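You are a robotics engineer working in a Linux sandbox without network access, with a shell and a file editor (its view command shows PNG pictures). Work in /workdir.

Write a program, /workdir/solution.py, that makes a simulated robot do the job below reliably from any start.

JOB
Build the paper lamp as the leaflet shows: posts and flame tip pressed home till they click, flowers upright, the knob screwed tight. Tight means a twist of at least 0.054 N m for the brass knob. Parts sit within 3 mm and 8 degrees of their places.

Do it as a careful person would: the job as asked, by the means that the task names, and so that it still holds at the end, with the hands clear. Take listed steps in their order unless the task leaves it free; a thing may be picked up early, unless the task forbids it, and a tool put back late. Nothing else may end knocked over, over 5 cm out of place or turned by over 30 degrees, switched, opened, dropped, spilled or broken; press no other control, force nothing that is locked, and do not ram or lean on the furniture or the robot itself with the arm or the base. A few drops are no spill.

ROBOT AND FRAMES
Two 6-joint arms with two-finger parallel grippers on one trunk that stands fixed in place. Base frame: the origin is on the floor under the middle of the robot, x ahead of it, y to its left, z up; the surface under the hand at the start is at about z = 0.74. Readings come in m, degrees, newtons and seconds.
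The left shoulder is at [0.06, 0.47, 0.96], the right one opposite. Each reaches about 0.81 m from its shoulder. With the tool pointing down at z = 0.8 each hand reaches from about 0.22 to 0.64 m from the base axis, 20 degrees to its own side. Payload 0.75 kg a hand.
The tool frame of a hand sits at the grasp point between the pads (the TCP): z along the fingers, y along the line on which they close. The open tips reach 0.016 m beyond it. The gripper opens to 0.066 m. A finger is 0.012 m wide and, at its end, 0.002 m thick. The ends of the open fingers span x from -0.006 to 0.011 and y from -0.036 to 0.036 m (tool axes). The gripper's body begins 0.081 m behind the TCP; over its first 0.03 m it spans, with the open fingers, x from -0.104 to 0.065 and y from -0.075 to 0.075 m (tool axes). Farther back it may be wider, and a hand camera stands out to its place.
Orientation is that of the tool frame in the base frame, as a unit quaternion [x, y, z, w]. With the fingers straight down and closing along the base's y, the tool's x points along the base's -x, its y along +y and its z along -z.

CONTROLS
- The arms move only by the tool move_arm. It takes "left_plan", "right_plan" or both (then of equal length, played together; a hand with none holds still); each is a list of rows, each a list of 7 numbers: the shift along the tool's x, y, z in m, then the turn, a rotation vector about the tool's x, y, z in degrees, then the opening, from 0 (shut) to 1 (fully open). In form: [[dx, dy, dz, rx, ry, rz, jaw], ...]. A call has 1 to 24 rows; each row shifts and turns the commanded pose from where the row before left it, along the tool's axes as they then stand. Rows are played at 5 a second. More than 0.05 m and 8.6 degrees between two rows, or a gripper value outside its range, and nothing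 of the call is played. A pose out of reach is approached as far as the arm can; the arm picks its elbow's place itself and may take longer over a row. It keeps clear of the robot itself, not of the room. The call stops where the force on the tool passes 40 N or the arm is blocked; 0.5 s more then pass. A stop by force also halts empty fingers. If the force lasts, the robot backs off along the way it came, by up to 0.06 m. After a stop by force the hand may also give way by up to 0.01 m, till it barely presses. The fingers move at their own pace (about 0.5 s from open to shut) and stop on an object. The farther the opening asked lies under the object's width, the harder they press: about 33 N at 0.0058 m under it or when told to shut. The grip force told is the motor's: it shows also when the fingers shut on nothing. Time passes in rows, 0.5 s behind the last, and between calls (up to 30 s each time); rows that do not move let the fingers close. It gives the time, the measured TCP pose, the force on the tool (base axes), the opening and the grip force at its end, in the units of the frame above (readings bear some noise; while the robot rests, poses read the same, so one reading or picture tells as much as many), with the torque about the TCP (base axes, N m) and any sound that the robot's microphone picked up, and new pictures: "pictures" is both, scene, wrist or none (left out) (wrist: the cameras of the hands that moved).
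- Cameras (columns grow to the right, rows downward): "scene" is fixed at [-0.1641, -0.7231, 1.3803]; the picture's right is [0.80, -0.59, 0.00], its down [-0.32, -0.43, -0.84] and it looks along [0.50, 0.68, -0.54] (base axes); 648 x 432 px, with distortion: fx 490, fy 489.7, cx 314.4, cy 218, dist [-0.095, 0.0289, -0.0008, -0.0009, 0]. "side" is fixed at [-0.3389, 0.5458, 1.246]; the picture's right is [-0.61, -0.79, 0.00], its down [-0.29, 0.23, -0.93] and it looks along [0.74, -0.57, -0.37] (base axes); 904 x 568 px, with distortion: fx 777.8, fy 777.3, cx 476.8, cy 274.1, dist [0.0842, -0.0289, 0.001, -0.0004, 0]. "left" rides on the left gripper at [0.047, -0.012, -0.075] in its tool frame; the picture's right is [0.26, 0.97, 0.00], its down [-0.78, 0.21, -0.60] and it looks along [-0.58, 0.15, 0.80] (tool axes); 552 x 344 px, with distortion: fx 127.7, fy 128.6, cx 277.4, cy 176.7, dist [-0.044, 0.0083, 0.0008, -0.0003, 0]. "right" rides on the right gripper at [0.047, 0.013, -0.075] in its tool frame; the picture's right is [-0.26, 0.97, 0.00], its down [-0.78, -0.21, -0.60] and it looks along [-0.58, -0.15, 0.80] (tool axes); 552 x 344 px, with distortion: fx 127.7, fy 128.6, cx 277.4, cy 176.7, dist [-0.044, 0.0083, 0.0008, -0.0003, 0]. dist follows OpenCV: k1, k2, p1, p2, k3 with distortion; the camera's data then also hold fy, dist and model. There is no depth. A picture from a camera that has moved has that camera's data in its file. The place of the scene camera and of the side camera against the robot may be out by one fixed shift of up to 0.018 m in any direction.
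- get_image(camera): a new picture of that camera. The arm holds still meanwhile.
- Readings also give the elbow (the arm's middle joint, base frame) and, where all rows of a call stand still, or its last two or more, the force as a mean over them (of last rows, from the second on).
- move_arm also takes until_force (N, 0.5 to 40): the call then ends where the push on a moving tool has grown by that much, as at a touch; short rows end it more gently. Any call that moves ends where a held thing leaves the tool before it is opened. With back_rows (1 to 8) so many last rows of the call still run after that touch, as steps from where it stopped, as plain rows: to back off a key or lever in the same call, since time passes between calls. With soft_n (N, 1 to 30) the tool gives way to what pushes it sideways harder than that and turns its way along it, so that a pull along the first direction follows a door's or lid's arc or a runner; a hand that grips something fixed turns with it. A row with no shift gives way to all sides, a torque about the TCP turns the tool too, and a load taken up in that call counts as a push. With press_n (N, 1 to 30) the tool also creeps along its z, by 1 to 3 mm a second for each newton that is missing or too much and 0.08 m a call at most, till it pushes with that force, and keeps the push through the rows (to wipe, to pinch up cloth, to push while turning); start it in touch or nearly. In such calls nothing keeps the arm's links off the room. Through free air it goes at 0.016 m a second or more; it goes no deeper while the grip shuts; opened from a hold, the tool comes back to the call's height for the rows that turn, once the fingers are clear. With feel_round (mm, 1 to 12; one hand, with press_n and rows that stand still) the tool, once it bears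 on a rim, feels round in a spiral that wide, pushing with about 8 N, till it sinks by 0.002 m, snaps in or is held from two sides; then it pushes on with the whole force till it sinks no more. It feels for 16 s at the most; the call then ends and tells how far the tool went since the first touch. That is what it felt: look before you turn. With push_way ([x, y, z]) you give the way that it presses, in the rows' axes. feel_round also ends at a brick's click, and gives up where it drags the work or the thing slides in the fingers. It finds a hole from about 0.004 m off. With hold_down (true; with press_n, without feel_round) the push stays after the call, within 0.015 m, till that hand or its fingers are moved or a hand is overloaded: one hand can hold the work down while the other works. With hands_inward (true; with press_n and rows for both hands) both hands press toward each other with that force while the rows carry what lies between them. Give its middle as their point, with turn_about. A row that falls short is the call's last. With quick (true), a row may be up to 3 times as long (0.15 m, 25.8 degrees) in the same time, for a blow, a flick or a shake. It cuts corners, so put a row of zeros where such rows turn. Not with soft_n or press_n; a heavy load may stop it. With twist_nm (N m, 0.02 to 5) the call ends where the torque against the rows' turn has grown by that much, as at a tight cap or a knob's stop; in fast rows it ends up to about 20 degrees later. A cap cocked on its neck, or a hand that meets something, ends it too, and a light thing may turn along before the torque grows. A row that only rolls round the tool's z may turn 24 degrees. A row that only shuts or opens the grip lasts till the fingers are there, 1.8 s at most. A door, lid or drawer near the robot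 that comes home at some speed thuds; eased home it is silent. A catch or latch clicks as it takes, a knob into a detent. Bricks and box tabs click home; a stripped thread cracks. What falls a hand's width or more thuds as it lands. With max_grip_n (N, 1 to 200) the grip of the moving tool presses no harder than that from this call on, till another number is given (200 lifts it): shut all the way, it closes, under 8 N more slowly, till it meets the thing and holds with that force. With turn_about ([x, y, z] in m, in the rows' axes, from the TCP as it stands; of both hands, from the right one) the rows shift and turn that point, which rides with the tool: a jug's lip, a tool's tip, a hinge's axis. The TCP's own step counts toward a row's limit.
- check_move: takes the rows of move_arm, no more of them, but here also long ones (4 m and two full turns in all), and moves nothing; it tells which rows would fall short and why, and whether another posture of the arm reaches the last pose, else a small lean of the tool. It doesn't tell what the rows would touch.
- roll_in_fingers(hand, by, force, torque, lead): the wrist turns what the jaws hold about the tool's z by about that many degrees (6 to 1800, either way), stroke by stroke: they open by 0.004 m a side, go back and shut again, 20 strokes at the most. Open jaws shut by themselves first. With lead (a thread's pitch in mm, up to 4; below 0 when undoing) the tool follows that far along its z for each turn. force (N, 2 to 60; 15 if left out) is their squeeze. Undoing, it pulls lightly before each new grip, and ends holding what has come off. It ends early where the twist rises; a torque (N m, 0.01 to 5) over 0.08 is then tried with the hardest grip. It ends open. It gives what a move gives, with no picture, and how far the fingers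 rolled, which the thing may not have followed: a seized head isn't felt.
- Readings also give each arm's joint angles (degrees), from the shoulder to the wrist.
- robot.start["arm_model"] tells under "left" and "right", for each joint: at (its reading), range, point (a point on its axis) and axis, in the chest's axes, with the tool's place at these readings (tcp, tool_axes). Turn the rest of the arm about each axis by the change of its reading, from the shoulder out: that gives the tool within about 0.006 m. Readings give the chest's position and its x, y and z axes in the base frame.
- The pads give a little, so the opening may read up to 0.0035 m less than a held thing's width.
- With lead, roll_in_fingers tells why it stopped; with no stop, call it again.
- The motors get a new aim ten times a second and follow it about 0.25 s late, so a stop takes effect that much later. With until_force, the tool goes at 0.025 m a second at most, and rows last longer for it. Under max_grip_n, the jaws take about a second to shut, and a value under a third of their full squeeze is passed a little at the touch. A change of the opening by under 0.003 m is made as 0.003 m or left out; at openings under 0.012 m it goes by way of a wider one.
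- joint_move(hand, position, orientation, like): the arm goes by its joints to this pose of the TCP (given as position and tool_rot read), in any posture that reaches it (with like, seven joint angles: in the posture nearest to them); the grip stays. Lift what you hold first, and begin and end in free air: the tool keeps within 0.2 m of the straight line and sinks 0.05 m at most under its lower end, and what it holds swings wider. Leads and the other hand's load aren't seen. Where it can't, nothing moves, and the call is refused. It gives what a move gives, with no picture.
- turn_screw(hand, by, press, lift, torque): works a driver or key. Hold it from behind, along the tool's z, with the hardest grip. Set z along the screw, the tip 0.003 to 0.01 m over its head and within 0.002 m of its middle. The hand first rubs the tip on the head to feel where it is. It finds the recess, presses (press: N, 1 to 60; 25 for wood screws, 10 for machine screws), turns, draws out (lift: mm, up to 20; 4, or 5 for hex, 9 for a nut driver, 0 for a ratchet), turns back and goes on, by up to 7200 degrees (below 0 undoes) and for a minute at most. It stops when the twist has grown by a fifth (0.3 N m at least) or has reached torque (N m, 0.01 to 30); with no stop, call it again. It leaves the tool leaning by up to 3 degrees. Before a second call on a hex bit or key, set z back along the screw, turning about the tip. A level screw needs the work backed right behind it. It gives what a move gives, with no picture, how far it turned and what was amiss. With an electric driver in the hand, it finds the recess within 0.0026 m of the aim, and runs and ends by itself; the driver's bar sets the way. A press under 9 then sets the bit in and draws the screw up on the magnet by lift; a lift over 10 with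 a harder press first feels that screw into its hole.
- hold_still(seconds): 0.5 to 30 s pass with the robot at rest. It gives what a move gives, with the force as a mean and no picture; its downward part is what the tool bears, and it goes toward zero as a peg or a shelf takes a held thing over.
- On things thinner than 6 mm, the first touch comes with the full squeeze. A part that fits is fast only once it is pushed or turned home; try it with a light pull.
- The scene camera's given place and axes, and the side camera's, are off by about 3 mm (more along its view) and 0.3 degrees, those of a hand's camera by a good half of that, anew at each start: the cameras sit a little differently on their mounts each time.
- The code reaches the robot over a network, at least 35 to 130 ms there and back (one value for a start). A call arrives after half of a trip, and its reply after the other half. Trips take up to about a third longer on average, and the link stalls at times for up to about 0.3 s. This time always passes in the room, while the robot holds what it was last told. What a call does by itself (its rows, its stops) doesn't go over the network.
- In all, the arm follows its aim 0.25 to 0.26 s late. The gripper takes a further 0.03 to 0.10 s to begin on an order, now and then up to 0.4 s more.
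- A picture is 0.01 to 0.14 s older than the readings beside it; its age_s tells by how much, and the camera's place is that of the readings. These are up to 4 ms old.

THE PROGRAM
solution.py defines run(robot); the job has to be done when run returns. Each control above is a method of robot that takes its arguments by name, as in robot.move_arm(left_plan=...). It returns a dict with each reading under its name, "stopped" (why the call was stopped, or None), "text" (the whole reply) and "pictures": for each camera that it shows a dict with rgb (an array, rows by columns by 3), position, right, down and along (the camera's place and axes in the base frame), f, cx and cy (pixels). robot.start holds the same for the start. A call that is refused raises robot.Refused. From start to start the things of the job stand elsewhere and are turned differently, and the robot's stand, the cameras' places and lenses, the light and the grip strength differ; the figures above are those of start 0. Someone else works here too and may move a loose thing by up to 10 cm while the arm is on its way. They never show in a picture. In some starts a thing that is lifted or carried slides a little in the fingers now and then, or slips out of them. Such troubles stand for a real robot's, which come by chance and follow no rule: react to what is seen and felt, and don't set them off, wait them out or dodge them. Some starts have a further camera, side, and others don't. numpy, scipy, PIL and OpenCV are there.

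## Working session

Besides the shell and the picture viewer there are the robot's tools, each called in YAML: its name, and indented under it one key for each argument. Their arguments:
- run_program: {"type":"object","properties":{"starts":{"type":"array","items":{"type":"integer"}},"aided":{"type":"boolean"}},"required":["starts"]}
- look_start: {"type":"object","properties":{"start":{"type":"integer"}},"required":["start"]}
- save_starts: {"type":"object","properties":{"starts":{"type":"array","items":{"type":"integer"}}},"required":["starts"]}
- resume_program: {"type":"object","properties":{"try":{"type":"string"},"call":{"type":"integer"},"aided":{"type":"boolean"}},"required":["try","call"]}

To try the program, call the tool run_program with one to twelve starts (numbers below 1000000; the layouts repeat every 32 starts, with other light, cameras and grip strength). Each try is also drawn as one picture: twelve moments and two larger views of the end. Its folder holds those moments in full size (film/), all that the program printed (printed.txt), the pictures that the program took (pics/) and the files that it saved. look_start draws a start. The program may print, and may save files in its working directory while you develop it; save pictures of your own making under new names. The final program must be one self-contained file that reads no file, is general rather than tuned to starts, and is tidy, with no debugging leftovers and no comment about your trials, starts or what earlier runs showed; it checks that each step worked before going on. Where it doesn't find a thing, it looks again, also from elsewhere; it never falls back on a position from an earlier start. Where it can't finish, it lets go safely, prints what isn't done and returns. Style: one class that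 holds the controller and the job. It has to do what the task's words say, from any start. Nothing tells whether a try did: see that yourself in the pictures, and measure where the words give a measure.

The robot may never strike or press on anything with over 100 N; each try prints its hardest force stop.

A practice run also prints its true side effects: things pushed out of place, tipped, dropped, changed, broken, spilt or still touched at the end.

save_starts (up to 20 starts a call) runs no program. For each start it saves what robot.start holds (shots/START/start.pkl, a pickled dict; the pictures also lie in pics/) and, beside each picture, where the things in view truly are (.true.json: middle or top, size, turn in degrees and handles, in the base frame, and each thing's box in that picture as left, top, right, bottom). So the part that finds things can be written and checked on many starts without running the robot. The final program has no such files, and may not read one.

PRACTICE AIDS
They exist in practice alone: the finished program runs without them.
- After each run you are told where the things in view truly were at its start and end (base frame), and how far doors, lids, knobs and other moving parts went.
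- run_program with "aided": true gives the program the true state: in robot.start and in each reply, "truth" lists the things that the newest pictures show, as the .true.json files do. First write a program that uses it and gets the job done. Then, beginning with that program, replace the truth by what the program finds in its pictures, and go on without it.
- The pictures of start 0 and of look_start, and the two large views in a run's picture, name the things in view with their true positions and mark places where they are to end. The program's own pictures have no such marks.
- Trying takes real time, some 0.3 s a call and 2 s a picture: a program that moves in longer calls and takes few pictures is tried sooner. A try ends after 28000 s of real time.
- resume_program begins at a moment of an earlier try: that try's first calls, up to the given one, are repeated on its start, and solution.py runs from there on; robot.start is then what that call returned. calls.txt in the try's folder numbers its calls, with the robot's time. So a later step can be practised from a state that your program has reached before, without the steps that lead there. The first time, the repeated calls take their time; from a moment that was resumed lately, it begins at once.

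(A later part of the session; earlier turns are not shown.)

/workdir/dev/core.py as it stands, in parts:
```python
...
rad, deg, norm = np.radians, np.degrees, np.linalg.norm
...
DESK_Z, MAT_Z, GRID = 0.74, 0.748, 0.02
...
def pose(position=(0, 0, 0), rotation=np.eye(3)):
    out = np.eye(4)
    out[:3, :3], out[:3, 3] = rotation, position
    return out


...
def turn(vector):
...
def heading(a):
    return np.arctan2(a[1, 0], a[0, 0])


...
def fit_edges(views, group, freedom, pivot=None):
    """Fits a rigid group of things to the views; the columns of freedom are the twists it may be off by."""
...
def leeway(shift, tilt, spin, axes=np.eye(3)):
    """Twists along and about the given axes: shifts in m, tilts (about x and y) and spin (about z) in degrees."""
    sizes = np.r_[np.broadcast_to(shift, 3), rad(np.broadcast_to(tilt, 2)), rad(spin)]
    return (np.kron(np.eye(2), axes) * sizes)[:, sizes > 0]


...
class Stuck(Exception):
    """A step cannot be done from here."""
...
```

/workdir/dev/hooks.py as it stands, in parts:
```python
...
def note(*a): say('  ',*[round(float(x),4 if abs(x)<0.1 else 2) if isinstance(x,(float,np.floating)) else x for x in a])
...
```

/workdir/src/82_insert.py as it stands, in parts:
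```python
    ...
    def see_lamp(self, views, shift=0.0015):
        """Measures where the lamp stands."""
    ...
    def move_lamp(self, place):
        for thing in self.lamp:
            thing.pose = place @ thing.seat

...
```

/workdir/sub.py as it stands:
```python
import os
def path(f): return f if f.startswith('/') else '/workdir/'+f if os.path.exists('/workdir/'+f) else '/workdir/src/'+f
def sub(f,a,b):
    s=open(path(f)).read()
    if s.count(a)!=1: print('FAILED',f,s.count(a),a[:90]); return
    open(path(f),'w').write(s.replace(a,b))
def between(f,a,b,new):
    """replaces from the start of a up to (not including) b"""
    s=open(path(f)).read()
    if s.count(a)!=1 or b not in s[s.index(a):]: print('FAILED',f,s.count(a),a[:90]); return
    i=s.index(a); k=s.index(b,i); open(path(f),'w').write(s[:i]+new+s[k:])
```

```bash
cd /workdir && cat src/85_job.py src/90_run.py src/57_holds.py src/70_see.py src/10_head.py
```

```text
    # The job.

    def add(self, name, shape, place=None):
        self.things.append(make_thing(name, shape, place))
        return self.things[-1]

    def built_in(self, thing):
        return any(thing is part for part in self.lamp)

    def loose(self, kind):
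        return [thing for thing in self.things if kind_of(thing) == kind and not self.built_in(thing)]

    def take_stock(self):
        """Calibrates both arms while they look over the board, and finds the parts."""
        self.find_board()
        base = self.add("base", BASE, pose(Z * MAT_Z))
        base.seat, base.sure, self.lamp = np.eye(4), True, [base]
        for count, (slot, bed) in enumerate(zip(SLOTS, BEDS), 1):
            self.add("pane %d" % count, PANE, slot).sure = True
            self.add("post %d" % count, POST, bed).sure = True
        views = []
        for arm in (self.right, self.left):
            self.park(self.other(arm))
            views += self.calibrate(arm, SURVEY[arm.side])
        for name, shape in (("lid", LID), ("candle", CANDLE), ("flame", FLAME), ("knob", KNOB)):
            thing = self.add(name, shape)
            for fit in sightings(views, thing)[:1]:
                note("found", name, fit.quality, fit.contrast, 1e3 * apply(fit.pose, shape.middle))
                thing.pose = fit.pose
                for view in views:
                    view.blockers.append(make_thing(name, shape, fit.pose, 0.002))
        with contextlib.suppress(Stuck):
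            self.see_lamp(views, 0.003)

    def site_cost(self, site):
        """How hard the rest of the lamp would be to build at a site."""
        place, cost = pose([*site, MAT_Z]), 0.0
        for kind, feeder in (("post", self.right), ("pane", self.left), ("lid", self.right)):
            way, thing = HANDLING[kind], self.loose(kind)[0]
            for seat in SEATS[kind]:
                stances = self.stances(thing, way, shifted(place @ seat, Z * way.free), way.rim + 0.02 - way.free, self.lamp)
                cost += min([each.cost ** 2 + (each.arm is not feeder) * (0.4 if kind in PASSING else 9) for each in stances],
                            default=20)
        return cost

    def choose_site(self):
        """Where the lamp is best built: where it stands, unless the arms reach it badly there."""
        here = self.lamp[0].pose[:2, 3]
        sites = [here] + [np.array([x, y]) for x in (0, -0.045, -0.086) for y in (-0.033, 0, 0.033)]
        costs = [self.site_cost(site) + 2 * (site is not here) + 15 * norm(site - here) for site in sites]
        note("sites", np.array(costs))
        return sites[int(np.argmin(costs))]

    def prepare_site(self):
        """Draws the base within easy reach, and sees to it that the knob can still be had once the lamp stands."""
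        site, base, knob = self.choose_site(), self.lamp[0], self.loose("knob")[0]
        here = base.pose[:2, 3]
        ghosts = [make_thing("lamp", FINISHED, shifted(base.pose, np.append(way * (site - here), 0))) for way in (1, 0.5, 0)]
        self.find(knob)
        for _ in range(3):
            takes = self.takes(knob)
            self.things += ghosts
            try:
                places = self.stances(knob, HANDLING["knob"], ghosts[0].pose @ SEATS["knob"][0], 0.03, ghosts[1:])
                route = self.pair(self.at_rest(knob), places)
                if not places or (route and route.cost < 3 and self.gap_round(knob, knob.pose, ghosts) > 0.022):
                    break
                route = self.stopover(knob, takes, places)
            finally:
                del self.things[-len(ghosts):]
            if route:
                self.relay(knob, route)
            elif not takes:
                self.rake(knob)
        if norm(site - here) > 0.01:
            self.drag_lamp(site)

    def fetch(self, thing, seat):
        """Picks a part up, after moving it to a handier place where that is needed."""
        if not thing.sure:
            self.find(thing)
        route = self.route(thing, seat)
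        for _ in range(3):
            detour = None if route and route.cost < 2.6 else self.stopover(thing, self.takes(thing), self.at_seat(thing, seat))
            if detour and (not route or route.cost > detour.onward + detour.take.cost / 2 + 0.8):
                self.relay(thing, detour)
            elif not route and kind_of(thing) not in PASSING:
                self.rake(thing)
            else:
                break
            route = self.route(thing, seat)
        if not route:
            raise Stuck("the %s is out of reach" % thing.name)
        note("route", thing.name, route.cost, route.take.arm.side, route.place.arm.side,
             deg(np.arccos(-route.take.grasp[2, 2])), deg(np.arccos(-route.place.grasp[2, 2])))
        self.pick_up(thing, route.take)

    def get_ready(self, thing, seat):
        """Gets a part into a hand that can put it in; gives that hand's stance at the seat."""
        kind = kind_of(thing)
        for _ in range(5):
            arm = self.left if self.left.held is thing else self.right
            if arm.held is None:
                self.fetch(thing, seat)
                continue
            stance = self.held_stance(arm, seat)
            if stance:
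                return stance
            if kind in PASSING:
                stances = self.at_seat(thing, seat)
                holds = [(each.way, each.grasp) for each in stances if each.arm is not arm and each.cost < stances[0].cost + 2]
                self.hand_over(arm, holds + [(PASSING[kind], grasp) for _, grasp in PASSING[kind].holds])
            else:
                self.put_aside(arm)
        raise Stuck("the %s cannot be held so that it goes in" % thing.name)

    def install(self, thing, seat):
        """Takes a part from wherever it has got to into its seat, and makes it fast."""
        kind = kind_of(thing)
        if self.built_in(thing):
            arm = self.nearest_arm(middle_of(thing))
            self.make_room(arm)
        else:
            stance = self.get_ready(thing, seat)
            arm = stance.arm
            self.put_in(stance, seat)
        if not (thing.clicked and kind in PRESSING or self.sits(arm, thing)):
            raise Stuck("the %s does not sit in its place" % thing.name)
        if kind in PRESSING:
            for _ in range(3):
                if not thing.clicked:
                    self.press_on_top(thing)
            if not thing.clicked:
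                print("No click was heard from the %s, though it was pressed hard." % thing.name)
            thing.seat = shifted(thing.seat, Z * (seat[2, 3] - thing.seat[2, 3]))
            self.move_lamp(self.lamp[0].pose)
        if kind == "knob":
            self.tighten(thing)

    def next_part(self, kind, seat):
        """Of the like parts that are left, the one that is easiest to bring to a seat."""
        parts = self.loose(kind)
        if len(parts) == 1:
            return parts[0]
        routes = [self.route(part, seat) if part.sure else None for part in parts]
        return parts[int(np.argmin([route.cost + 0.1 * k if route else np.inf for k, route in enumerate(routes)]))]

    def withdraw(self, arm):
        """Backs a hand away from what it is close to; one that holds a built-in part lets go first."""
        if self.emptied(arm):
            arm.held = None
        if arm.held is not None and not self.built_in(arm.held):
            self.lift_clear(arm)
        elif arm.held is not None or self.clearance(arm, [arm.q])[0] < 0.015:
            self.let_go(arm)
            self.move_lamp(self.lamp[0].pose)

    def persist(self, step, *arguments, tries=6):
        """Does a step, and after a mishap frees the hands, looks again and begins it anew."""
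        for attempt in range(tries):
            try:
                if not self.lamp[0].sure:
                    self.find_lamp()
                return step(*arguments)
            except (Stuck, self.robot.Refused) as reason:
                print("Trouble: %s." % reason)
                note("TROUBLE", reason)
                for arm in self.arms:
                    with contextlib.suppress(Stuck, self.robot.Refused):
                        self.withdraw(arm)
                if attempt == tries - 1:
                    raise Stuck(reason) from None

    def find_lamp(self):
        """Looks for the lamp where it stood, then wherever the base may show."""
        base = self.lamp[0]
        last = base.pose
        for views in self.search(middle_of(base)):
            for guess in [last] + [fit.pose for fit in sightings(views, base)[:2]]:
                angle = heading(last) + wrap(heading(guess) - heading(last), np.pi / 2)
                self.move_lamp(pose(guess[:3, 3], turn(Z * angle)))
                with contextlib.suppress(Stuck):
                    return self.see_lamp(views, 0.006)
            self.move_lamp(last)
        raise Stuck("the lamp is not to be found")

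    def build(self):
        self.take_stock()
        for kind, seats in SEATS.items():
            if kind == "post":
                self.persist(self.prepare_site)
            for seat in seats:
                self.persist(self.install, self.next_part(kind, seat), seat)
                checkpoint(self, kind)

    def left_to_do(self):
        steps = [kind for kind, seats in SEATS.items() for _ in seats]
        return [*steps[max(len(self.lamp) - 1, 0):], "tightening the knob"]

    def finish(self):
        """Puts down what is still held and takes both hands away."""
        for arm in self.arms:
            with contextlib.suppress(Stuck, self.robot.Refused):
                if arm.held is not None:
                    self.put_aside(arm)
            with contextlib.suppress(Stuck, self.robot.Refused):
                self.park(arm)


def run(robot):
    builder = LampBuilder(robot)
    try:
        builder.build()
        print("The lamp is built.")
    except (Stuck, robot.Refused) as reason:
        print("Not finished, because %s. Not done: %s." % (reason, ", ".join(builder.left_to_do())))
    finally:
        builder.finish()


# How each part is handled. A hold is a tool pose in the part's frame, listed with how much it is disliked.

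def hold(point, tilt, depth):
    """The fingers lean by tilt degrees toward the part's x and reach past the point by depth."""
    return tool_pose(point, 0, tilt) @ pose([-0.004, 0, depth - 0.016])


def handling(width, play, count, holds, lift=0.03, **seating):
    """A way to hold a part: its width there, the room for each open finger, how many turns of it are alike."""
    spins = [pose((0, 0, 0), turn(Z * 2 * np.pi * k / count)) for k in range(count)]
    return Record(width=width, opening=width + 2 * play, spins=spins, holds=holds, lift=lift, **seating)


# A part meets the rim of its seat at one height over its place, is inside at another, and is let go by a third.
HANDLING = {
    "candle": handling(0.038, 0.009, 18, [(abs(t - 35) / 30, hold((0, 0, 0.027), t, 0.009)) for t in (0, 15, 30, 45, 60)],
                       rim=0.0065, inside=0.0035, rest=0.0, free=0.0, lean=4, lead=0.0012),
    "flame": handling(0.017, 0.0045, 24,
                      [(abs(abs(t) - 52) / 25 + 0.5 * (t < 0) + (depth < 0.003), hold((0, 0, 0.012), t, depth))
                       for depth, tilts in ((0.0045, (35, 50, 65, 78, 95, 120)), (0.0022, (60, 90)))
                       for t in (*tilts, *np.negative(tilts))],
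                      rim=0.0085, inside=0.0072, rest=0.006, free=0.0),
    "post": handling(0.016, 0.006, 4, [(abs(t - 55) / 20, hold((0, 0, 0.07), t, 0.005)) for t in (45, 55, 65, 75, 90)],
                     rim=SOCKET_DEPTH, inside=SOCKET_DEPTH - 0.003, rest=0.003, free=0.0, lean=6, lead=0.0017, shown=0.06),
    "pane": handling(0.004, 0.007, 2,
                     [(abs(t - 25) / 20, hold((-0.015, 0, 0.118), t, 0.005)) for t in (22, 33, 45, 60)], 0.04,
                     rim=0.132, free=0.025, shown=0.142),
    "lid": handling(0.016, 0.005, 4, [(abs(t - 15) / 20, hold((-0.022, 0, 0.0065), t, 0.0046 - t / 25000)) for t in (0, 15, 30, 45)],
                    rim=0.01, inside=0.007, rest=0.0, free=0.0, lean=0, lead=0.0),
    "knob": handling(0.028, 0.007, 18, [(abs(t) / 30 + 0.5 * (t < 0), hold((0, 0, 0.016), t, 0.007))
                                        for t in (0, 20, 35, 50, 65, 85, -20, -35, -50, -65, -85)],
                     rim=0.01, inside=0.0083, rest=0.007, free=0.0, lean=0, lead=0.0006)}
PRESSING = {
    "post": handling(0.008, 0.009, 4, [(t / 30, hold((0, 0, POST_TOP + 0.0045 + t / 13000), t, 0)) for t in range(0, 76, 15)]),
    "flame": handling(0.014, 0.006, 18, [(t / 30, hold((0, 0, 0.024), t, 0.003)) for t in range(0, 76, 15)])}
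PASSING = {
    "post": handling(0.016, 0.006, 4, [(0, hold((0, 0, 0.12), 60, 0.005)), (0.5, hold((0, 0, 0.12), 80, 0.005))]),
    "pane": handling(0.004, 0.007, 2, [(0, hold((-0.031, 0, 0.123), 60, 0.005)), (1, hold((-0.039, 0, 0.11), 80, 0.005)),
                                       (4, hold((0, 0, 0.124), 45, 0.004))], 0.04)}
ENDWISE = {"flame": handling(0.035, 0.005, 36, [(1, pose(Z * 0.0175, turn(X * rad(a))) @ hold((0, 0, 0), 0, 0.004))
                                                for a in (-90, 90)])}
SEATS = {"candle": [pose(Z * BASE_TOP)],
         "flame": [pose(Z * (BASE_TOP + 0.0418))],
         "post": [pose([*CORNERS[k], BASE_TOP - SOCKET_DEPTH]) for k in (0, 3, 2, 1)],
         "pane": [pose((0, 0, 0), turn(Z * rad(a))) @ pose([0, 0.05, BASE_TOP]) for a in (0, 270, 180, 90)],
         "lid": [pose(Z * 0.154)],
         "knob": [pose(Z * 0.164)]}
PITCH, TIGHT, SCREWING_GRIP = 0.001, 0.054, 14.0
FINISHED = make_shape([prism(0.132, (0, 0.165)), cylinder(0.006, (0, 0.174))])

    # Looking.

    def snap(self, arm):
        """A picture of the hand's camera, with the pose that the calibration gives it."""
        view = make_view(self.listen(self.robot.get_image(camera=arm.side))["pictures"][arm.side])
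        arm.q = joints_near(arm.side, arm.q, view.pose @ inverse(arm.mount), (1e4, 1e4))
        opening, other = round(arm.width, 3), self.other(arm)
        if opening not in arm.masks:
            arm.masks[opening] = past_fingers(view, arm.eye, opening)
        view.free, view.pose, view.grey, view.opening = arm.masks[opening], self.camera_at(arm, arm.q), arm.grey, arm.width
        view.blockers = [self.board, make_thing("hand", hand_shape(other.width), self.tool(other), 0.002)]
        return view

    def look(self, arm):
        """A picture whose pose is put right on the mat's grid, which also calibrates the arm."""
        view = self.snap(arm)
        marks, slope = grid_marks(view), self.model_slope(arm, arm.q)
        if arm.anchor is None:
            fit = self.search_grid(arm, view, marks, 11)
        else:
            cover = [make_thing(thing.name, thing.shape, thing.pose, 0.002) for thing in self.things if thing.pose is not None]
            bare = unblocked(view, at_height(view.pose, marks.ray, MAT_Z + 0.0025), view.blockers + cover)
            marks = Record(**{key: column[bare] for key, column in vars(marks).items()})
            weight = np.linalg.inv(slope @ arm.covariance @ slope.T + 2 * MODEL_SCATTER)
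            fit = fit_grid(marks, view.pose, (view.pose, weight))
            if fit.share < 0.65:
                far = self.search_grid(arm, view, marks, 3)
                fit = far if far.share > 0.7 and far.hits > 1.3 * fit.hits + 150 else fit
        view.sure = fit.hits > 100 and fit.share > 0.6
        if view.sure:
            self.learn(arm, fit)
            view.pose = self.camera_at(arm, arm.q)
            cells = np.floor((fit.points[:, :2] - MAT_MIDDLE) / GRID)
            cells, counts = np.unique(cells, axis=0, return_counts=True)
            middles = (cells[counts > 3] + 0.5) * GRID + MAT_MIDDLE
            if len(middles) > 15:
                middles = project(view, np.c_[middles, np.full(len(middles), MAT_Z)])
                view.grey = arm.grey = np.median(sample(view.soft, middles), axis=0)
        self.carry_along(arm)
        view.blockers += [copy_at(thing, thing.pose) for thing in self.things if thing.pose is not None]
        return view

    def search_grid(self, arm, view, marks, span):
        """Finds the grid from far off; at first sight the board's outline tells which cell is which."""
        fits = [fit_grid(marks, guess) for guess in grid_guesses(marks, view.pose, self.tool(arm)[:3, 3], span)]
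        fit = max(fits, key=lambda each: each.hits, default=Record(hits=0, share=0.0))
        if arm.anchor is None and fit.hits:
            cells = GRID * np.array([(i, j, 0) for i in range(-3, 4) for j in range(-3, 4)])
            likeness = board_likeness(Record(**{**vars(view), "pose": fit.pose}), cells)
            fit = fit_grid(marks, shifted(fit.pose, cells[likeness.argmax()]))
        return fit

    def viewpoints(self, arm, point, span, shun, across):
        """Joint readings to see a point from about this far: unlike the views to shun, from above or along an axis."""
        found = []
        for azimuth, tilt, farther in itertools.product(range(-120, 121, 20), range(-20, 76, 15), (1.0, 1.25, 1.6, 2.0)):
            axes, sight = tool_pose(point, azimuth, tilt), unit(np.array([-0.26, -0.06 * MIRROR[arm.side], 1.0]))
            way = axes[:3, :3] @ sight
            if across is None and tilt > 60 or across is not None and abs(way @ across) < 0.45:
                continue
            q = self.solve(arm, shifted(axes, -axes[:3, :3] @ (arm.eye[:3, 3] + farther * span * sight)))
            if q is not None and self.comfort(q) > 3:
                alike = sum(max(0.0, 1 - norm(way - unit(point - view.pose[:3, 3])) / 0.6) for view in shun)
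                apt = way[2] if across is None else 0.7 * way[2] - abs(way @ across)
                found.append((2 * (apt + alike + farther) + 0.15 * norm(q - arm.q) - 0.01 * min(self.comfort(q), 25), q))
        tall = [thing for thing in self.things if thing.pose is not None and thing is not arm.held
                and distance(thing.shape, apply(inverse(thing.pose), point)) > 0.004]
        if self.lamp and distance(BASE, apply(inverse(self.lamp[0].pose), point)) < 0.004:
            tall = [thing for thing in tall if not self.built_in(thing)]
        for _, q in sorted(found, key=lambda each: each[0]):
            eye = self.camera_at(arm, q)[:3, 3]
            if self.clearance(arm, [q])[0] > 0.025 and not any(
                    hidden(t.shape, apply(inverse(t.pose), eye), apply(inverse(t.pose), [point]), 0.003)[0] for t in tall):
                yield q

    def inspect(self, arm, point, span, shun=(), across=None):
        """A view of a point from about this far, or None where the arm cannot get one."""
        for q in itertools.islice(self.viewpoints(arm, np.asarray(point, float), span, shun, across), 1):
            self.travel(arm, q)
            return self.look(arm)
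        return None

    def find_board(self):
        """Places the board roughly, from the first pictures of all cameras."""
        shifts = np.array([(-x, -y, 0) for x in np.arange(0.3, 0.7, 0.02) for y in np.arange(-0.3, 0.3, 0.02)])
        likeness = 0.0
        for name, picture in self.robot.start["pictures"].items():
            view = make_view(picture)
            if name in MIRROR:
                view.free = past_fingers(view, getattr(self, name).eye, FULL_OPENING)
            likeness = likeness + board_likeness(view, shifts)
        for arm in self.arms:
            arm.errors[12:] = shifts[likeness.argmax()]

    def calibrate(self, arm, points):
        """Looks over the arm's side of the board; the views also show where the camera sits on the hand."""
        views = []
        for point in points:
            view = self.inspect(arm, [*point, MAT_Z], 0.23 if views else 0.27, views[-1:])
            views += [view] if view and view.sure else []
        if len(views) < 2:
            raise Stuck("the %s hand's camera does not find the craft board" % arm.side)
        own = [Record(**{**vars(view), "pose": arm.eye, "free": np.ones_like(view.free), "blockers": []})
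               for view in views]
        fit = fit_edges(own, [make_thing("fingers", finger_edges(arm.width), np.eye(4))], leeway(0.002, 0, 0))
        if fit.quality > 0.5:
            arm.eye, arm.masks = inverse(fit.pose) @ arm.eye, {}
        return views
"""Builds the paper lamp of the leaflet with two soft-jointed arms.

The hand cameras find their true poses on the grid of the craft board, which
calibrates the arms. Parts are found by fitting edge models to the pictures.
The right arm assembles; the left arm feeds it and watches the insertions.
"""
import contextlib
import functools
import itertools
from types import SimpleNamespace as Record

import cv2
import numpy as np
from scipy.spatial import ConvexHull
from scipy.spatial.distance import cdist
from scipy.spatial.transform import Rotation

rad, deg, norm = np.radians, np.degrees, np.linalg.norm
X, Y, Z = np.eye(3)

# The arms (m, rad, N m / rad).
SHOULDER = {"left": np.array([0.06, 0.47, 0.96]), "right": np.array([0.06, -0.47, 0.96])}
MIRROR = {"left": -1.0, "right": 1.0}
UPPER_ARM, FOREARM, HAND = 0.30585, 0.3, 0.1997
ELBOW_BEND = np.arctan2(0.05955, 0.3)
JOINT_LOW = rad([-170, -100, 22, -170, -100, -170])
JOINT_HIGH = rad([170, 68, 170, 170, 120, 170])
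STIFFNESS = np.array([43.0, 265.0, 227.0, 78.0, 37.0, 10.4])
LINK_WEIGHTS = 9.81 * np.array([0.8, 0.85, 0.9])
SAG = rad([0.0, -0.138, -0.108, -0.556, -0.357, 0.0])
DEAD_BAND = rad([0.146, 0.177, 0.43, 0.176, 0.207, 0.184])
BAND_GROWTH = rad([0.0, 0.086, 0.0, 0.1, 0.04, 0.0])
FULL_OPENING = 0.066
PADS = np.array([0.004, 0.0, 0.011])  # where the fingers bear on a part, in the tool frame
MODEL_SCATTER = np.diag(np.r_[[0.0006] * 3, rad([0.15] * 3)] ** 2)

# A finger, from its inner tip's plane outward: two convex bodies and its outline as the hand camera sees it.
FINGER_BODIES = [1e-3 * np.array(corners) for corners in (
    [(x, y, 16) for x in (-0.6, 9.3) for y in (0, 1.6)]
    + [(20.4, 21, -35), (23, 5, -40), (-23.7, 6.3, -50), (-20, 6, -59), (-22, 25, -59), (24, 25, -59)],
    [(x, y, z) for x, z in ((22, -42), (28.5, -47.5), (31, -54), (20, -82), (-20, -82), (-20, -58)) for y in (5.5, 26)])]
FINGER_OUTLINE = 1e-3 * np.array([[(-2.4, 0.5, 10.7), (-22.5, 6.0, -46.7)], [(2, 0, 16), (7, 0, 16)],
                                  [(9.6, 2.2, 14.5), (14.3, 10.3, -7)]])

# The board's frame has the base frame's axes and heights; its origin is under the lamp base's place on the mat.
DESK_Z, MAT_Z, GRID = 0.74, 0.748, 0.02
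MAT_MIDDLE, MAT_HALF = np.array([-0.035, 0.0]), np.array([0.12, 0.44])
DESK_EDGE = -0.19
BLOOM = 0.3  # how far, in pixels, bright areas may spread over their edges
SURVEY = {"right": [(-0.07, -0.1), (-0.06, -0.3), (-0.03, -0.4), (-0.02, -0.15), (-0.1, 0.0)],
          "left": [(-0.1, 0.15), (-0.1, 0.33), (0.0, 0.36), (-0.1, 0.2), (-0.1, 0.03)]}
```

```bash
cd /workdir && cat > /tmp/p.py <<'EOF'
from sub import *
between('82_insert.py', '    def see_lamp(', '    def move_lamp(', '''    def see_lamp(self, views, shift=0.0015):
        """Measures where the lamp stands."""
        def fit(shift):
            found = fit_edges(views, self.lamp, leeway((shift, shift, 0.0004), 0.15, 500 * shift))
            note("lamp", found.quality, found.count, 1e3 * found.pose[:3, 3], deg(heading(found.pose)), found.sigma)
            return found

        base = self.lamp[0]
        self.move_lamp(pose([*base.pose[:2, 3], MAT_Z], turn(Z * heading(base.pose))))
        best = fit(shift)
        if best.quality < 0.5 and shift < 0.006:
            best, shift = fit(0.006), 0.006
        base.sure = best.quality > 0.45
        if not base.sure:
            raise Stuck("the lamp is not where it was")
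        self.move_lamp(best.pose)
        if shift > 0.004:
            self.move_lamp(fit(0.001).pose)

''')
EOF
PYTHONPATH=/workdir python3 /tmp/p.py && sed -n 1,30p src/82_insert.py; cat rng.sh; cat dev/show.py; cat dev/st.py; cat dev/hooks.py
```

```text
    # Putting parts into the lamp.

    def see_lamp(self, views, shift=0.0015):
        """Measures where the lamp stands."""
        def fit(shift):
            found = fit_edges(views, self.lamp, leeway((shift, shift, 0.0004), 0.15, 500 * shift))
            note("lamp", found.quality, found.count, 1e3 * found.pose[:3, 3], deg(heading(found.pose)), found.sigma)
            return found

        base = self.lamp[0]
        self.move_lamp(pose([*base.pose[:2, 3], MAT_Z], turn(Z * heading(base.pose))))
        best = fit(shift)
        if best.quality < 0.5 and shift < 0.006:
            best, shift = fit(0.006), 0.006
        base.sure = best.quality > 0.45
        if not base.sure:
            raise Stuck("the lamp is not where it was")
        self.move_lamp(best.pose)
        if shift > 0.004:
            self.move_lamp(fit(0.001).pose)

    def move_lamp(self, place):
        for thing in self.lamp:
            thing.pose = place @ thing.seat

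    def offset(self, arm, seat):
        """How far the held part's origin is from its seat."""
        return arm.held.pose[:3, 3] - (self.lamp[0].pose @ seat)[:3, 3]

    def over(self, arm, seat, height, aside=(0, 0), lean=(0, 0, 0)):
#!/bin/bash
# rng.sh RUN FROM TO [grep -v pattern]
awk -v a=$2 -v b=$3 '{ if (match($0,/#[0-9]+/)) { n=substr($0,RSTART+1,RLENGTH-1)+0; if (n>=a && n<=b) print } }' runs/$1*/log.txt | grep -v "${4:-zzzz}" | cut -c9-190 | sed 's/  */ /g'
# show.py run half scale cols n1 n2 ... : crops round the held part's origin (or TCP) with overlays
from dv import *
run=sys.argv[1]; h=int(sys.argv[2]); sc=float(sys.argv[3]); cols=int(sys.argv[4]); V=load(run); ims=[]
for a in sys.argv[5:]:
    v=V[int(a.rstrip('r'))]; held=[b for b in v.blockers if b.name==v.held]; lamp=[b for b in v.blockers if b.name in v.lamp]
    c=held[0].pose[:3,3] if held else v.tool[:3,3]
    ims.append(draw(v,[] if a.endswith('r') else [g for g in (held,lamp) if g],c if h else None,(h,int(h*0.8)),sc))
mont(ims,'/workdir/pics/a.png',cols,1)
from dv import *
import core
core.note=lambda *a:None; LampBuilder.named=lambda s,k:[t for t in s.things if kind_of(t)==k]
def state(path):
    j=object.__new__(LampBuilder); d,_=pickle.load(open('/workdir/runs/'+path,'rb')); vars(j).update(d)
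    for t in j.things: t.shape=getattr(core,kind_of(t).upper())
    return j
import pickle,time,sys,traceback
np.set_printoptions(precision=2,suppress=True,linewidth=200,floatmode='fixed',sign=' ')
def mmdeg(t): return np.r_[t[:3]*1000,deg(t[3:])]
_LOG=open('log.txt','w'); VIEWS=[]; J=[None]
def say(*a):
    print('[%6.1f #%d]'%(J[0].reply.get('time_s',0) if J[0] else 0,CALLS[0]),*a,file=_LOG,flush=True)
CALLS=[0]
def note(*a): say('  ',*[round(float(x),4 if abs(x)<0.1 else 2) if isinstance(x,(float,np.floating)) else x for x in a])
class Spy:
    def __init__(s,r): s.r=r; s.start=r.start; s.Refused=r.Refused; s.truth=r.start.get('truth')
    def __getattr__(s,n):
        f=getattr(s.r,n)
        def g(**k):
            CALLS[0]+=1; out=f(**k)
            if out.get('truth'): s.truth=out['truth']
            known=('time_s','left_','right_','chest','left joints allow','right joints allow','stops so far')
            extra=[l for l in out['text'].split('\n') if not l.startswith(known)] if n!='get_image' else []
            if n=='check_move':
                if 'fall short' in out['text']: say('   !! check',out['text'][:160])
                return out
            if out.get('stopped') or extra: say('   !!',n,out.get('stopped'),extra)
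            return out
        return g
def pack(v): return dict(rgb=v.rgb.astype(np.uint8),pose=v.pose,focal=v.focal,centre=v.centre,lens=v.lens,free=np.packbits(v.free>0.99),grey=v.grey,opening=v.opening,sure=v.sure,
    blockers=[(b.name,b.pose,b.grow) for b in v.blockers])
_look=LampBuilder.look
def look(s,arm):
    cam=s.camera_at(arm,arm.q); v=_look(s,arm); v.n=len(VIEWS)
    VIEWS.append(dict(pack(v),side=arm.side,eye=arm.eye,call=CALLS[0],truth=s.robot.truth,held=arm.held and arm.held.name,grip=arm.grip,tool=s.tool(arm),lamp=[t.name for t in s.lamp]))
    say('   look',v.n,arm.side,'sure' if v.sure else 'UNSURE',mmdeg(twist_between(cam,v.pose))); return v
LampBuilder.look=look
MOVES=[]; _send=LampBuilder.send; _follow=LampBuilder.follow; _CUR=[None]
def send(s,arm,aims,opening=None,**o):
    r=dict(side=arm.side,aim0=arm.aim.copy(),aims=np.array(aims),q0=arm.q.copy(),held=arm.held and arm.held.name,follow=_CUR[0]); _CUR[0]=None
    try: _send(s,arm,aims,opening,**o)
    finally: MOVES.append(dict(r,q=arm.q.copy(),call=CALLS[0],force=s.reply[arm.side+'_contact_force'],stopped=s.reply.get('stopped')))
def follow(s,arm,path,opening=None,push=None,free=True,**o):
    _CUR[0]=dict(path=np.array(path),push=push,free=free); _follow(s,arm,path,opening,push,free,**o)
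LampBuilder.send=send; LampBuilder.follow=follow
def checkpoint(j,kind): save(j,'%02d'%len(j.lamp))
def F(j,arm): return j.reply[arm.side+'_contact_force']
def guarded(fn):
    def run(robot):
        if globals().get('RESUME'):
            j=J[0]=object.__new__(LampBuilder); d,CALLS[0]=pickle.load(open('/workdir/runs/'+RESUME,'rb')); vars(j).update(d); j.robot=Spy(robot)
            for a in j.arms: a.way=getattr(a,'way',HANDLING['candle'])
            for t in j.things: t.clicked=getattr(t,'clicked',False)
            for t in [*j.things,j.board]: t.shape=globals()[kind_of(t).upper()]
        else: j=J[0]=LampBuilder(Spy(robot))
        try: fn(j)
        except Exception: say(traceback.format_exc()); print(traceback.format_exc()[-100:])
        pickle.dump(VIEWS,open('views.pkl','wb')); pickle.dump(MOVES,open('moves.pkl','wb'))
    return run
def save(j,tag):
    r=j.robot; j.robot=None; rp=j.reply; j.reply={k:v for k,v in rp.items() if k!='pictures'}
    masks=[a.masks for a in j.arms]
    for a in j.arms: a.masks={}
    pickle.dump((vars(j),CALLS[0]),open(f'state_{tag}.pkl','wb')); j.robot=r; j.reply=rp
    for a,m in zip(j.arms,masks): a.masks=m
    say('SAVED',tag,CALLS[0])
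def truth(j,name): return [t for t in j.robot.truth if t['name']==name]
LampBuilder.named=lambda s,k:[t for t in s.things if kind_of(t)==k]
```

```bash
cd /workdir && ./rng.sh 033_start36 385 470 | cut -c1-170 | head -150
```

```text
#385] SAVED 06 385
#385] route post 4 0.54 right right 55.0 55.0
#391] look 90 right sure [ 0.11 0.33 -0.43 0.02 0.01 0.07]
#391] take post 4 0.93 547 [ 0.46 -0.30 -0.08]
#395] gripped 0.0152 33.0 [ 0.11 -0.87 -1.11]
#397] look 91 right sure [-0.35 -0.03 0.27 0.04 0.11 0.07]
#397] grip 0.85 0.85 [ 0.17 0.19 0.36]
#402] look 92 right sure [-0.68 -0.26 -0.69 -0.09 -0.13 -0.07]
#402] lamp 0.87 1247 [ 0.40 -0.48 748.15] -0.15 [ 0.08 0.07 0.30 0.61 0.61 0.11]
#402] grip 0.85 0.85 [ 0.42 -0.19 0.20]
#406] look 93 right sure [-0.11 -0.21 -0.51 -0.08 -0.08 -0.02]
#407] look 94 left sure [ 0.39 0.11 -0.11 0.14 -0.19 0.07]
#407] lamp 0.69 789 [ -0.37 -0.62 748.03] -0.0204 [ 0.17 0.36 0.83 0.97 0.82 0.31]
#407] watcher 0.88 1261 [ 0.53 -0.03 -0.42 0.55 -1.06 0.10] 0.69 797 [-0.46 0.07 0.15]
#407] swing 0.56 286 [-6.54 1.04 3.49]
#407] grip 0.75 0.75 [ 0.06 0.97 0.53]
#409] lower [ 1.57 -1.74 -1.93] [-0.4, 0.7, 4.3]
#410] look 95 right sure [-0.04 -0.15 -0.17 -0.04 -0.14 -0.09]
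#411] look 96 left sure [-0.39 -0.37 -0.09 0.06 -0.02 -0.04]
#411] lamp 0.62 526 [ -0.37 -0.46 748.04] 0.13 [ 0.20 0.37 0.85 0.97 0.85 0.35]
#411] watcher 0.86 1084 [ 0.46 -0.14 0.35 1.24 -1.51 -0.19] 0.63 537 [-0.41 0.34 0.07]
#411] swing 0.49 241 [14.19 0.16 -6.39]
#411] grip 0.74 0.75 [ 0.15 -0.06 0.11]
#413] lower [ 3.32 1.48 5.31] [-0.9, -0.4, 9.9]
#414] slide [ 3.61 1.86 15.23] [-5.1, -6.7, 10.9]
#415] slide [ 4.22 2.26 15.19] [1.0, 2.5, 10.0]
#416] slide [ 4.59 2.32 15.11] [-0.7, 1.6, 13.8]
#417] slide [ 4.99 2.60 15.21] [-1.1, -0.2, 14.0]
#418] look 97 right sure [ 0.21 -0.12 0.10 -0.01 0.01 -0.11]
#419] look 98 left sure [-0.38 -0.46 -0.02 0.03 -0.02 -0.08]
#419] lamp 0.63 530 [ -0.09 -0.35 748.01] 0.2 [ 0.20 0.38 0.85 0.98 0.86 0.35]
#419] watcher 0.84 1060 [ 0.58 -0.20 -0.71 0.98 -0.99 -0.21] 0.64 538 [-0.54 0.13 0.09]
#419] swing 0.68 222 [ 4.10 -1.05 -1.42]
#419] grip 0.83 0.83 [ 0.03 -2.33 0.52]
#422] lower [-0.14 -0.66 1.26] [-1.2, 0.9, 3.4]
#423] look 99 right sure [-0.36 -0.06 -0.18 -0.06 -0.14 -0.00]
#424] look 100 left sure [-0.28 -0.49 -0.13 0.05 -0.05 -0.06]
#424] lamp 0.62 508 [ 0.08 -0.52 748.00] -0.0052 [ 0.20 0.38 0.86 0.98 0.87 0.36]
#424] watcher 0.85 1145 [ 0.27 0.06 0.85 1.56 -1.00 -0.24] 0.62 520 [-0.20 0.16 -0.10]
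#424] swing 0.7 234 [ 0.30 -0.08 -0.03]
#424] grip 0.79 0.79 [-0.09 -0.28 0.11]
#426] lower [ 0.16 -0.05 3.11] [-3.7, -5.8, 9.1]
#427] slide [ 3.02 -0.12 10.74] [-5.4, -9.0, 6.7]
#428] slide [ 3.38 -0.08 10.41] [-3.4, -5.4, 7.5]
#429] slide [ 3.49 0.05 10.02] [-2.1, -3.8, 7.5]
#430] slide [ 3.67 0.14 9.97] [2.9, 5.4, 5.8]
#431] look 101 right sure [-0.18 -0.25 0.05 -0.03 -0.12 -0.11]
#432] look 102 left sure [-0.35 -0.44 -0.04 0.03 -0.03 -0.09]
#432] lamp 0.62 539 [ 0.07 -0.26 748.01] 0.13 [ 0.20 0.38 0.85 0.97 0.86 0.35]
#432] watcher 0.81 933 [ 0.41 -0.31 0.13 1.81 -0.96 -0.33] 0.62 542 [-0.34 0.32 -0.09]
#432] swing 0.71 232 [-3.51 0.39 2.90]
#432] grip 0.84 0.84 [ 0.14 0.23 0.24]
#435] lower [-0.98 0.67 -0.55] [0.5, 2.8, 2.9]
#436] look 103 right sure [ 0.01 0.14 -0.28 -0.07 -0.09 -0.05]
#437] look 104 left sure [-0.30 -0.51 -0.12 0.04 -0.05 -0.09]
#437] lamp 0.62 506 [ 0.11 -0.40 747.98] -0.1 [ 0.20 0.39 0.86 0.97 0.87 0.36]
#437] watcher 0.82 1058 [ 0.34 -0.11 0.60 1.81 -0.82 -0.04] 0.62 506 [-0.27 0.34 -0.20]
#437] swing 0.7 231 [-0.96 0.72 0.48]
#437] grip 0.83 0.83 [ 0.02 0.61 -0.57]
#439] lower [ 0.44 -0.30 4.28] [-3.0, -3.6, 8.5]
#440] slide [ 2.99 0.53 12.28] [-5.1, -8.5, 7.3]
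#441] slide [ 3.08 0.53 12.18] [0.2, -1.2, 8.7]
#442] slide [ 3.06 0.68 10.56] [-1.5, -0.4, 8.3]
#443] slide [ 3.06 0.62 10.56] [-0.5, 0.5, 6.3]
#444] look 105 right sure [-0.09 -0.03 0.12 0.00 -0.06 -0.12]
#445] look 106 left sure [-0.37 -0.53 -0.13 0.04 -0.04 -0.09]
#445] lamp 0.62 532 [ 0.06 -0.19 748.01] 0.25 [ 0.20 0.39 0.85 0.98 0.86 0.35]
#445] watcher 0.81 959 [ 0.38 -0.21 0.63 2.01 -0.88 -0.46] 0.61 527 [-0.37 0.38 -0.10]
#445] swing 0.71 233 [-3.23 0.40 2.78]
#445] grip 0.83 0.83 [ 0.06 -0.12 -0.05]
#448] lower [-0.03 0.53 -0.55] [-5.2, -7.0, 2.9]
#449] look 107 right sure [ 0.65 -0.19 -0.10 0.03 0.01 -0.04]
#450] look 108 left sure [-0.28 -0.50 -0.09 0.03 -0.05 -0.09]
#450] lamp 0.64 534 [ -0.05 -0.27 748.02] 0.1 [ 0.20 0.38 0.86 0.97 0.86 0.35]
#450] watcher 0.8 1049 [ 0.74 -0.25 -0.22 1.67 -0.78 -0.20] 0.64 537 [-0.69 0.20 -0.05]
#450] swing 0.68 228 [ 0.10 0.29 -0.21]
#450] grip 0.81 0.81 [-0.32 0.46 -0.31]
#452] lower [ 1.88 1.56 2.59] [-4.0, -6.9, 6.8]
#453] slide [ 4.10 1.03 12.02] [-5.4, -8.1, 8.7]
#454] slide [ 4.22 1.03 12.02] [-0.1, 0.8, 7.6]
#455] slide [ 4.37 1.19 11.95] [-0.6, 0.4, 9.6]
#456] slide [ 4.92 1.39 11.59] [1.1, 2.5, 8.7]
#457] look 109 right sure [ 0.01 -0.02 0.00 -0.05 -0.07 -0.06]
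#458] look 110 left sure [-0.36 -0.59 -0.10 0.04 -0.04 -0.10]
#458] lamp 0.58 534 [ 0.10 -0.14 747.99] 0.24 [ 0.20 0.40 0.85 0.98 0.86 0.35]
#458] watcher 0.8 931 [ 0.70 -0.41 -0.89 0.42 -1.32 -0.13] 0.59 546 [-0.58 0.19 0.03]
#458] swing 0.63 290 [-5.37 0.14 4.35]
#458] grip 0.77 0.77 [ 0.02 -0.80 0.05]
#461] lower [ 2.17 -1.91 -1.16] [-4.2, -7.5, 4.6]
#462] look 111 right sure [ 0.13 -0.02 -0.02 0.03 -0.06 -0.09]
#463] look 112 left sure [-0.27 -0.61 -0.21 0.04 -0.06 -0.11]
#463] lamp 0.64 561 [ -0.05 -0.25 748.00] 0.31 [ 0.19 0.37 0.85 0.97 0.85 0.34]
#463] watcher 0.84 1143 [ 0.74 -0.11 -0.82 0.94 -1.53 -0.31] 0.66 575 [-0.63 -0.05 0.27]
#463] swing 0.74 282 [-0.03 -0.73 0.04]
#463] grip 0.77 0.77 [ 0.32 0.10 0.36]
#465] lower [ 1.75 -0.27 4.16] [-5.8, -7.2, 7.2]
#466] slide [ 2.76 -0.05 12.37] [-6.8, -8.3, 8.9]
#467] slide [ 3.38 0.42 12.10] [-5.1, -6.9, 8.1]
#468] slide [ 3.46 0.43 12.10] [-1.9, -4.0, 10.2]
#469] slide [ 4.12 0.79 11.79] [-2.0, -1.8, 12.3]
#470] look 113 right sure [ 0.00 -0.21 0.05 0.02 0.01 -0.02]
```

```bash
cd /workdir && ./rng.sh 033_start36 470 530 | cut -c1-170 | grep -v "look\|lamp\|watcher" | head -80; cat src/50_parts.py | head -60; cd dev && python3 show.py 033_start36 70 4 3 101 102 102r 105 106 106r
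```

```text
#471] swing 0.75 247 [-4.40 0.31 3.42]
#471] grip 0.79 0.79 [ 0.15 -0.46 0.41]
#474] lower [ 2.44 -0.80 -0.29] [-2.2, -6.6, 3.8]
#476] swing 0.71 238 [ 0.58 0.38 -0.64]
#476] grip 0.76 0.76 [ 0.04 0.76 -0.34]
#478] lower [ 0.17 1.99 3.37] [-1.9, -6.6, 5.2]
#479] slide [-0.51 0.24 9.86] [-6.4, -6.2, 5.5]
#481] swing 0.75 287 [ 0.34 -0.23 0.06]
#481] grip 0.79 0.79 [ 0.24 -0.08 0.46]
#484] lower [-1.05 -0.09 0.88] [-2.7, -6.0, 3.3]
#486] swing 0.76 259 [-0.62 -0.34 0.22]
#486] grip 0.81 0.81 [ 0.38 0.46 -0.07]
#488] lower [ 0.53 1.06 1.32] [-3.5, -6.2, 3.3]
#489] slide [-0.43 0.10 9.83] [-6.5, -9.0, 7.1]
#491] swing 0.75 250 [-0.13 0.07 0.12]
#491] grip 0.8 0.8 [ 0.43 -0.11 0.33]
#494] lower [-0.44 -0.34 0.73] [-3.5, -7.5, 4.1]
#496] swing 0.75 395 [ 0.86 -0.94 -0.46]
#496] grip 0.76 0.76 [-0.16 0.33 -0.05]
#498] lower [ 2.16 1.46 3.73] [-3.8, -7.9, 8.5]
#499] slide [ 1.13 0.86 11.26] [-2.7, -6.3, 4.9]
#500] slide [ 1.42 0.87 11.14] [2.1, 5.6, 4.6]
#501] slide [ 1.56 0.86 11.15] [-0.4, -3.8, 7.8]
#502] slide [ 1.48 0.86 11.06] [-1.4, -6.5, 10.1]
#504] swing 0.76 285 [-1.50 0.46 1.00]
#504] grip 0.76 0.76 [-0.00 -0.05 -0.19]
#507] lower [-0.31 0.99 0.50] [-3.1, -7.1, 3.8]
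#509] swing 0.76 396 [ 0.09 0.06 -0.26]
#509] grip 0.78 0.78 [ 0.12 0.21 0.30]
#511] lower [ 3.39 -0.20 4.47] [-5.3, -8.0, 9.4]
#512] slide [ 2.39 -1.18 14.07] [-5.0, -8.7, 7.7]
#513] slide [ 2.59 -1.16 13.95] [-0.8, 1.6, 10.4]
#514] slide [ 2.68 -0.83 13.94] [-3.5, -5.0, 10.3]
#515] slide [ 2.79 -0.70 13.86] [-2.5, -2.5, 11.4]
#517] swing 0.83 327 [-2.15 -0.55 1.90]
#517] grip 0.76 0.76 [ 0.10 -1.35 0.47]
#517] TROUBLE the post 4 has swung round in the fingers
#522] grip 0.91 0.91 [ 0.39 -0.10 -0.04]
#527] swing 0.48 227 [-6.40 0.68 2.86]
#527] grip 0.75 0.74 [ 0.62 0.04 0.07]
#529] lower [ 0.17 0.12 -0.63] [-3.4, -4.7, 3.4]


# The parts. Each has its origin in the middle of its underside and z up.

def turned(profile, warm=True):
    """A shape turned from a (radius, height) profile."""
    solids = [cylinder(2 * min(a[0], b[0]) + abs(a[0] - b[0]) * 0.5 - 2e-4, (a[1], b[1]))
              for a, b in zip(profile, profile[1:]) if b[1] > a[1]]
    return make_shape(solids, [], profile, 0.0015, warm)


CORNERS = [(0.05 * i, 0.05 * j) for i in (-1, 1) for j in (-1, 1)]
BASE_TOP, SOCKET_DEPTH, POST_TOP, GROOVE = 0.022, 0.013, 0.145, 0.0024
BASE = make_shape([prism(0.1316, (0, 0.0218)), cylinder(0.0492, (0, 0.0284))],
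                  [prism(0.0169, (BASE_TOP - SOCKET_DEPTH, 0.03), at) for at in CORNERS]
                  + [cylinder(0.0395, (0.0218, 0.03))],
                  [(0.03, 0.022), (0.0248, 0.022), (0.0248, 0.0285), (0.0195, 0.0285), (0.0195, 0.022), (0, 0.022)])
POST = make_shape([prism(0.016, (0, POST_TOP)), cylinder(0.0078, (0, 0.154))],
                  [box(*pair, (0.0123, 0.146)) for side in ((0.0046, 0.009), (-0.009, -0.0046))
                   for pair in ((side, (-GROOVE, GROOVE)), ((-GROOVE, GROOVE), side))],
                  [(0.004, POST_TOP), (0.004, 0.154), (0.003, 0.155), (0, 0.155)])
PANE = make_shape([box((-0.045, 0.045), (-0.002, 0.002), (0, 0.13))],
                  [box((-0.0351, 0.0351), face, (0.007, 0.123)) for face in ((-0.003, -0.0019), (0.0019, 0.003))])
PANE_CORNERS = np.array([-0.045 * X, 0.045 * X])
LID = make_shape([prism(0.128, (0, 0.01)), cylinder(0.0058, (0, 0.02))],
                 [prism(0.0098, (-0.001, 0.011), at) for at in CORNERS]
                 + [prism(0.033, (-0.001, 0.011), 0.49 * np.array(at)) for at in CORNERS],
                 [(0.003, 0.01), (0.003, 0.02), (0, 0.02)])
CANDLE = turned([(0, 0), (0.019, 0), (0.019, 0.0414), (0.0034, 0.0414), (0.0034, 0.049), (0, 0.049)], warm=False)
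FLAME = turned([(0.0034, 0.008), (0.0034, 0), (0.008, 0), (0.008, 0.0095), (0.0089, 0.015), (0.006, 0.025), (0.0005, 0.035),
                (0, 0.035)])
KNOB = turned([(0, 0), (0.0086, 0), (0.0086, 0.012), (0.0138, 0.012), (0.0138, 0.0208), (0, 0.0208)])

# The board with its rack and rails, the room round it, and a hand as it blocks a view.
RACK = box((-0.04, 0.07), (0.115, 0.3), (MAT_Z, 0.776))
SLOTS = [pose([0.015, 0.135 + 0.048 * k, 0.75]) for k in range(4)]
BEDS = [pose([-0.125 + 0.048 * k, -0.1122, 0.766], turn(X * np.pi / 2)) for k in range(4)]
BOARD = make_shape([RACK] + [box((-0.15, 0.045), (y - 0.005, y + 0.005), (MAT_Z, 0.758)) for y in (-0.23, -0.15)])
ROOM = Record(solids=[box((DESK_EDGE, 0.6), (-0.9, 0.9), (0.6, DESK_Z)),
                      box(*np.c_[MAT_MIDDLE - MAT_HALF, MAT_MIDDLE + MAT_HALF], (0.6, MAT_Z)),
                      box((0.1, 0.6), (-0.9, 0.9), (0.6, 0.78)), box((0.17, 0.6), (-0.9, 0.9), (0.6, 0.9)),
                      box((0.12, 0.6), (-0.5, 0), (0.6, 0.86)), box((0.15, 0.6), (-0.5, 0), (0.6, 1.01)),
                      box((DESK_EDGE, 0.6), (0.47, 0.9), (0.6, 0.87)), box((DESK_EDGE, 0.6), (-0.9, -0.56), (0.6, 0.8)),
                      box((-0.12, 0.6), (-0.9, -0.68), (0.97, 1.3)), box((0.25, 0.6), (-0.9, 0.9), (0.6, 2))])
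TRUNK = Record(solids=[box((-0.5, 0.178), (-0.62, 0.62), (0, 0.836))])
PEDESTAL = Record(solids=[cylinder(0.31, (-0.3, -0.11)), cylinder(0.22, (-0.3, 0.04))])


def hand_shape(opening):
    blocks = [box((-0.02, 0.025), (-0.075, 0.075), (-0.1, -0.075)), box((-0.105, 0.068), (-0.024, 0.024), (-0.14, -0.068)),
              prism(0.075, (-0.5, -0.1))]
    for depth, side in itertools.product(np.arange(0.008, 0.095, 0.008), (-1, 1)):
        size = min(depth, 0.07)
        across = sorted(side * (opening / 2 + np.array([0.0, 0.002 + 0.35 * size])))
        blocks.append(box((-0.001 - 0.33 * size, 0.01 + 0.3 * size), across, (0.016 - depth, 0.024 - depth)))
    return Record(solids=blocks, holes=[], low=np.array([-0.105, -0.075, -0.5]), high=np.array([0.068, 0.075, 0.016]))


def finger_edges(opening):
    """The outline of both fingers, as a shape without a body."""
```

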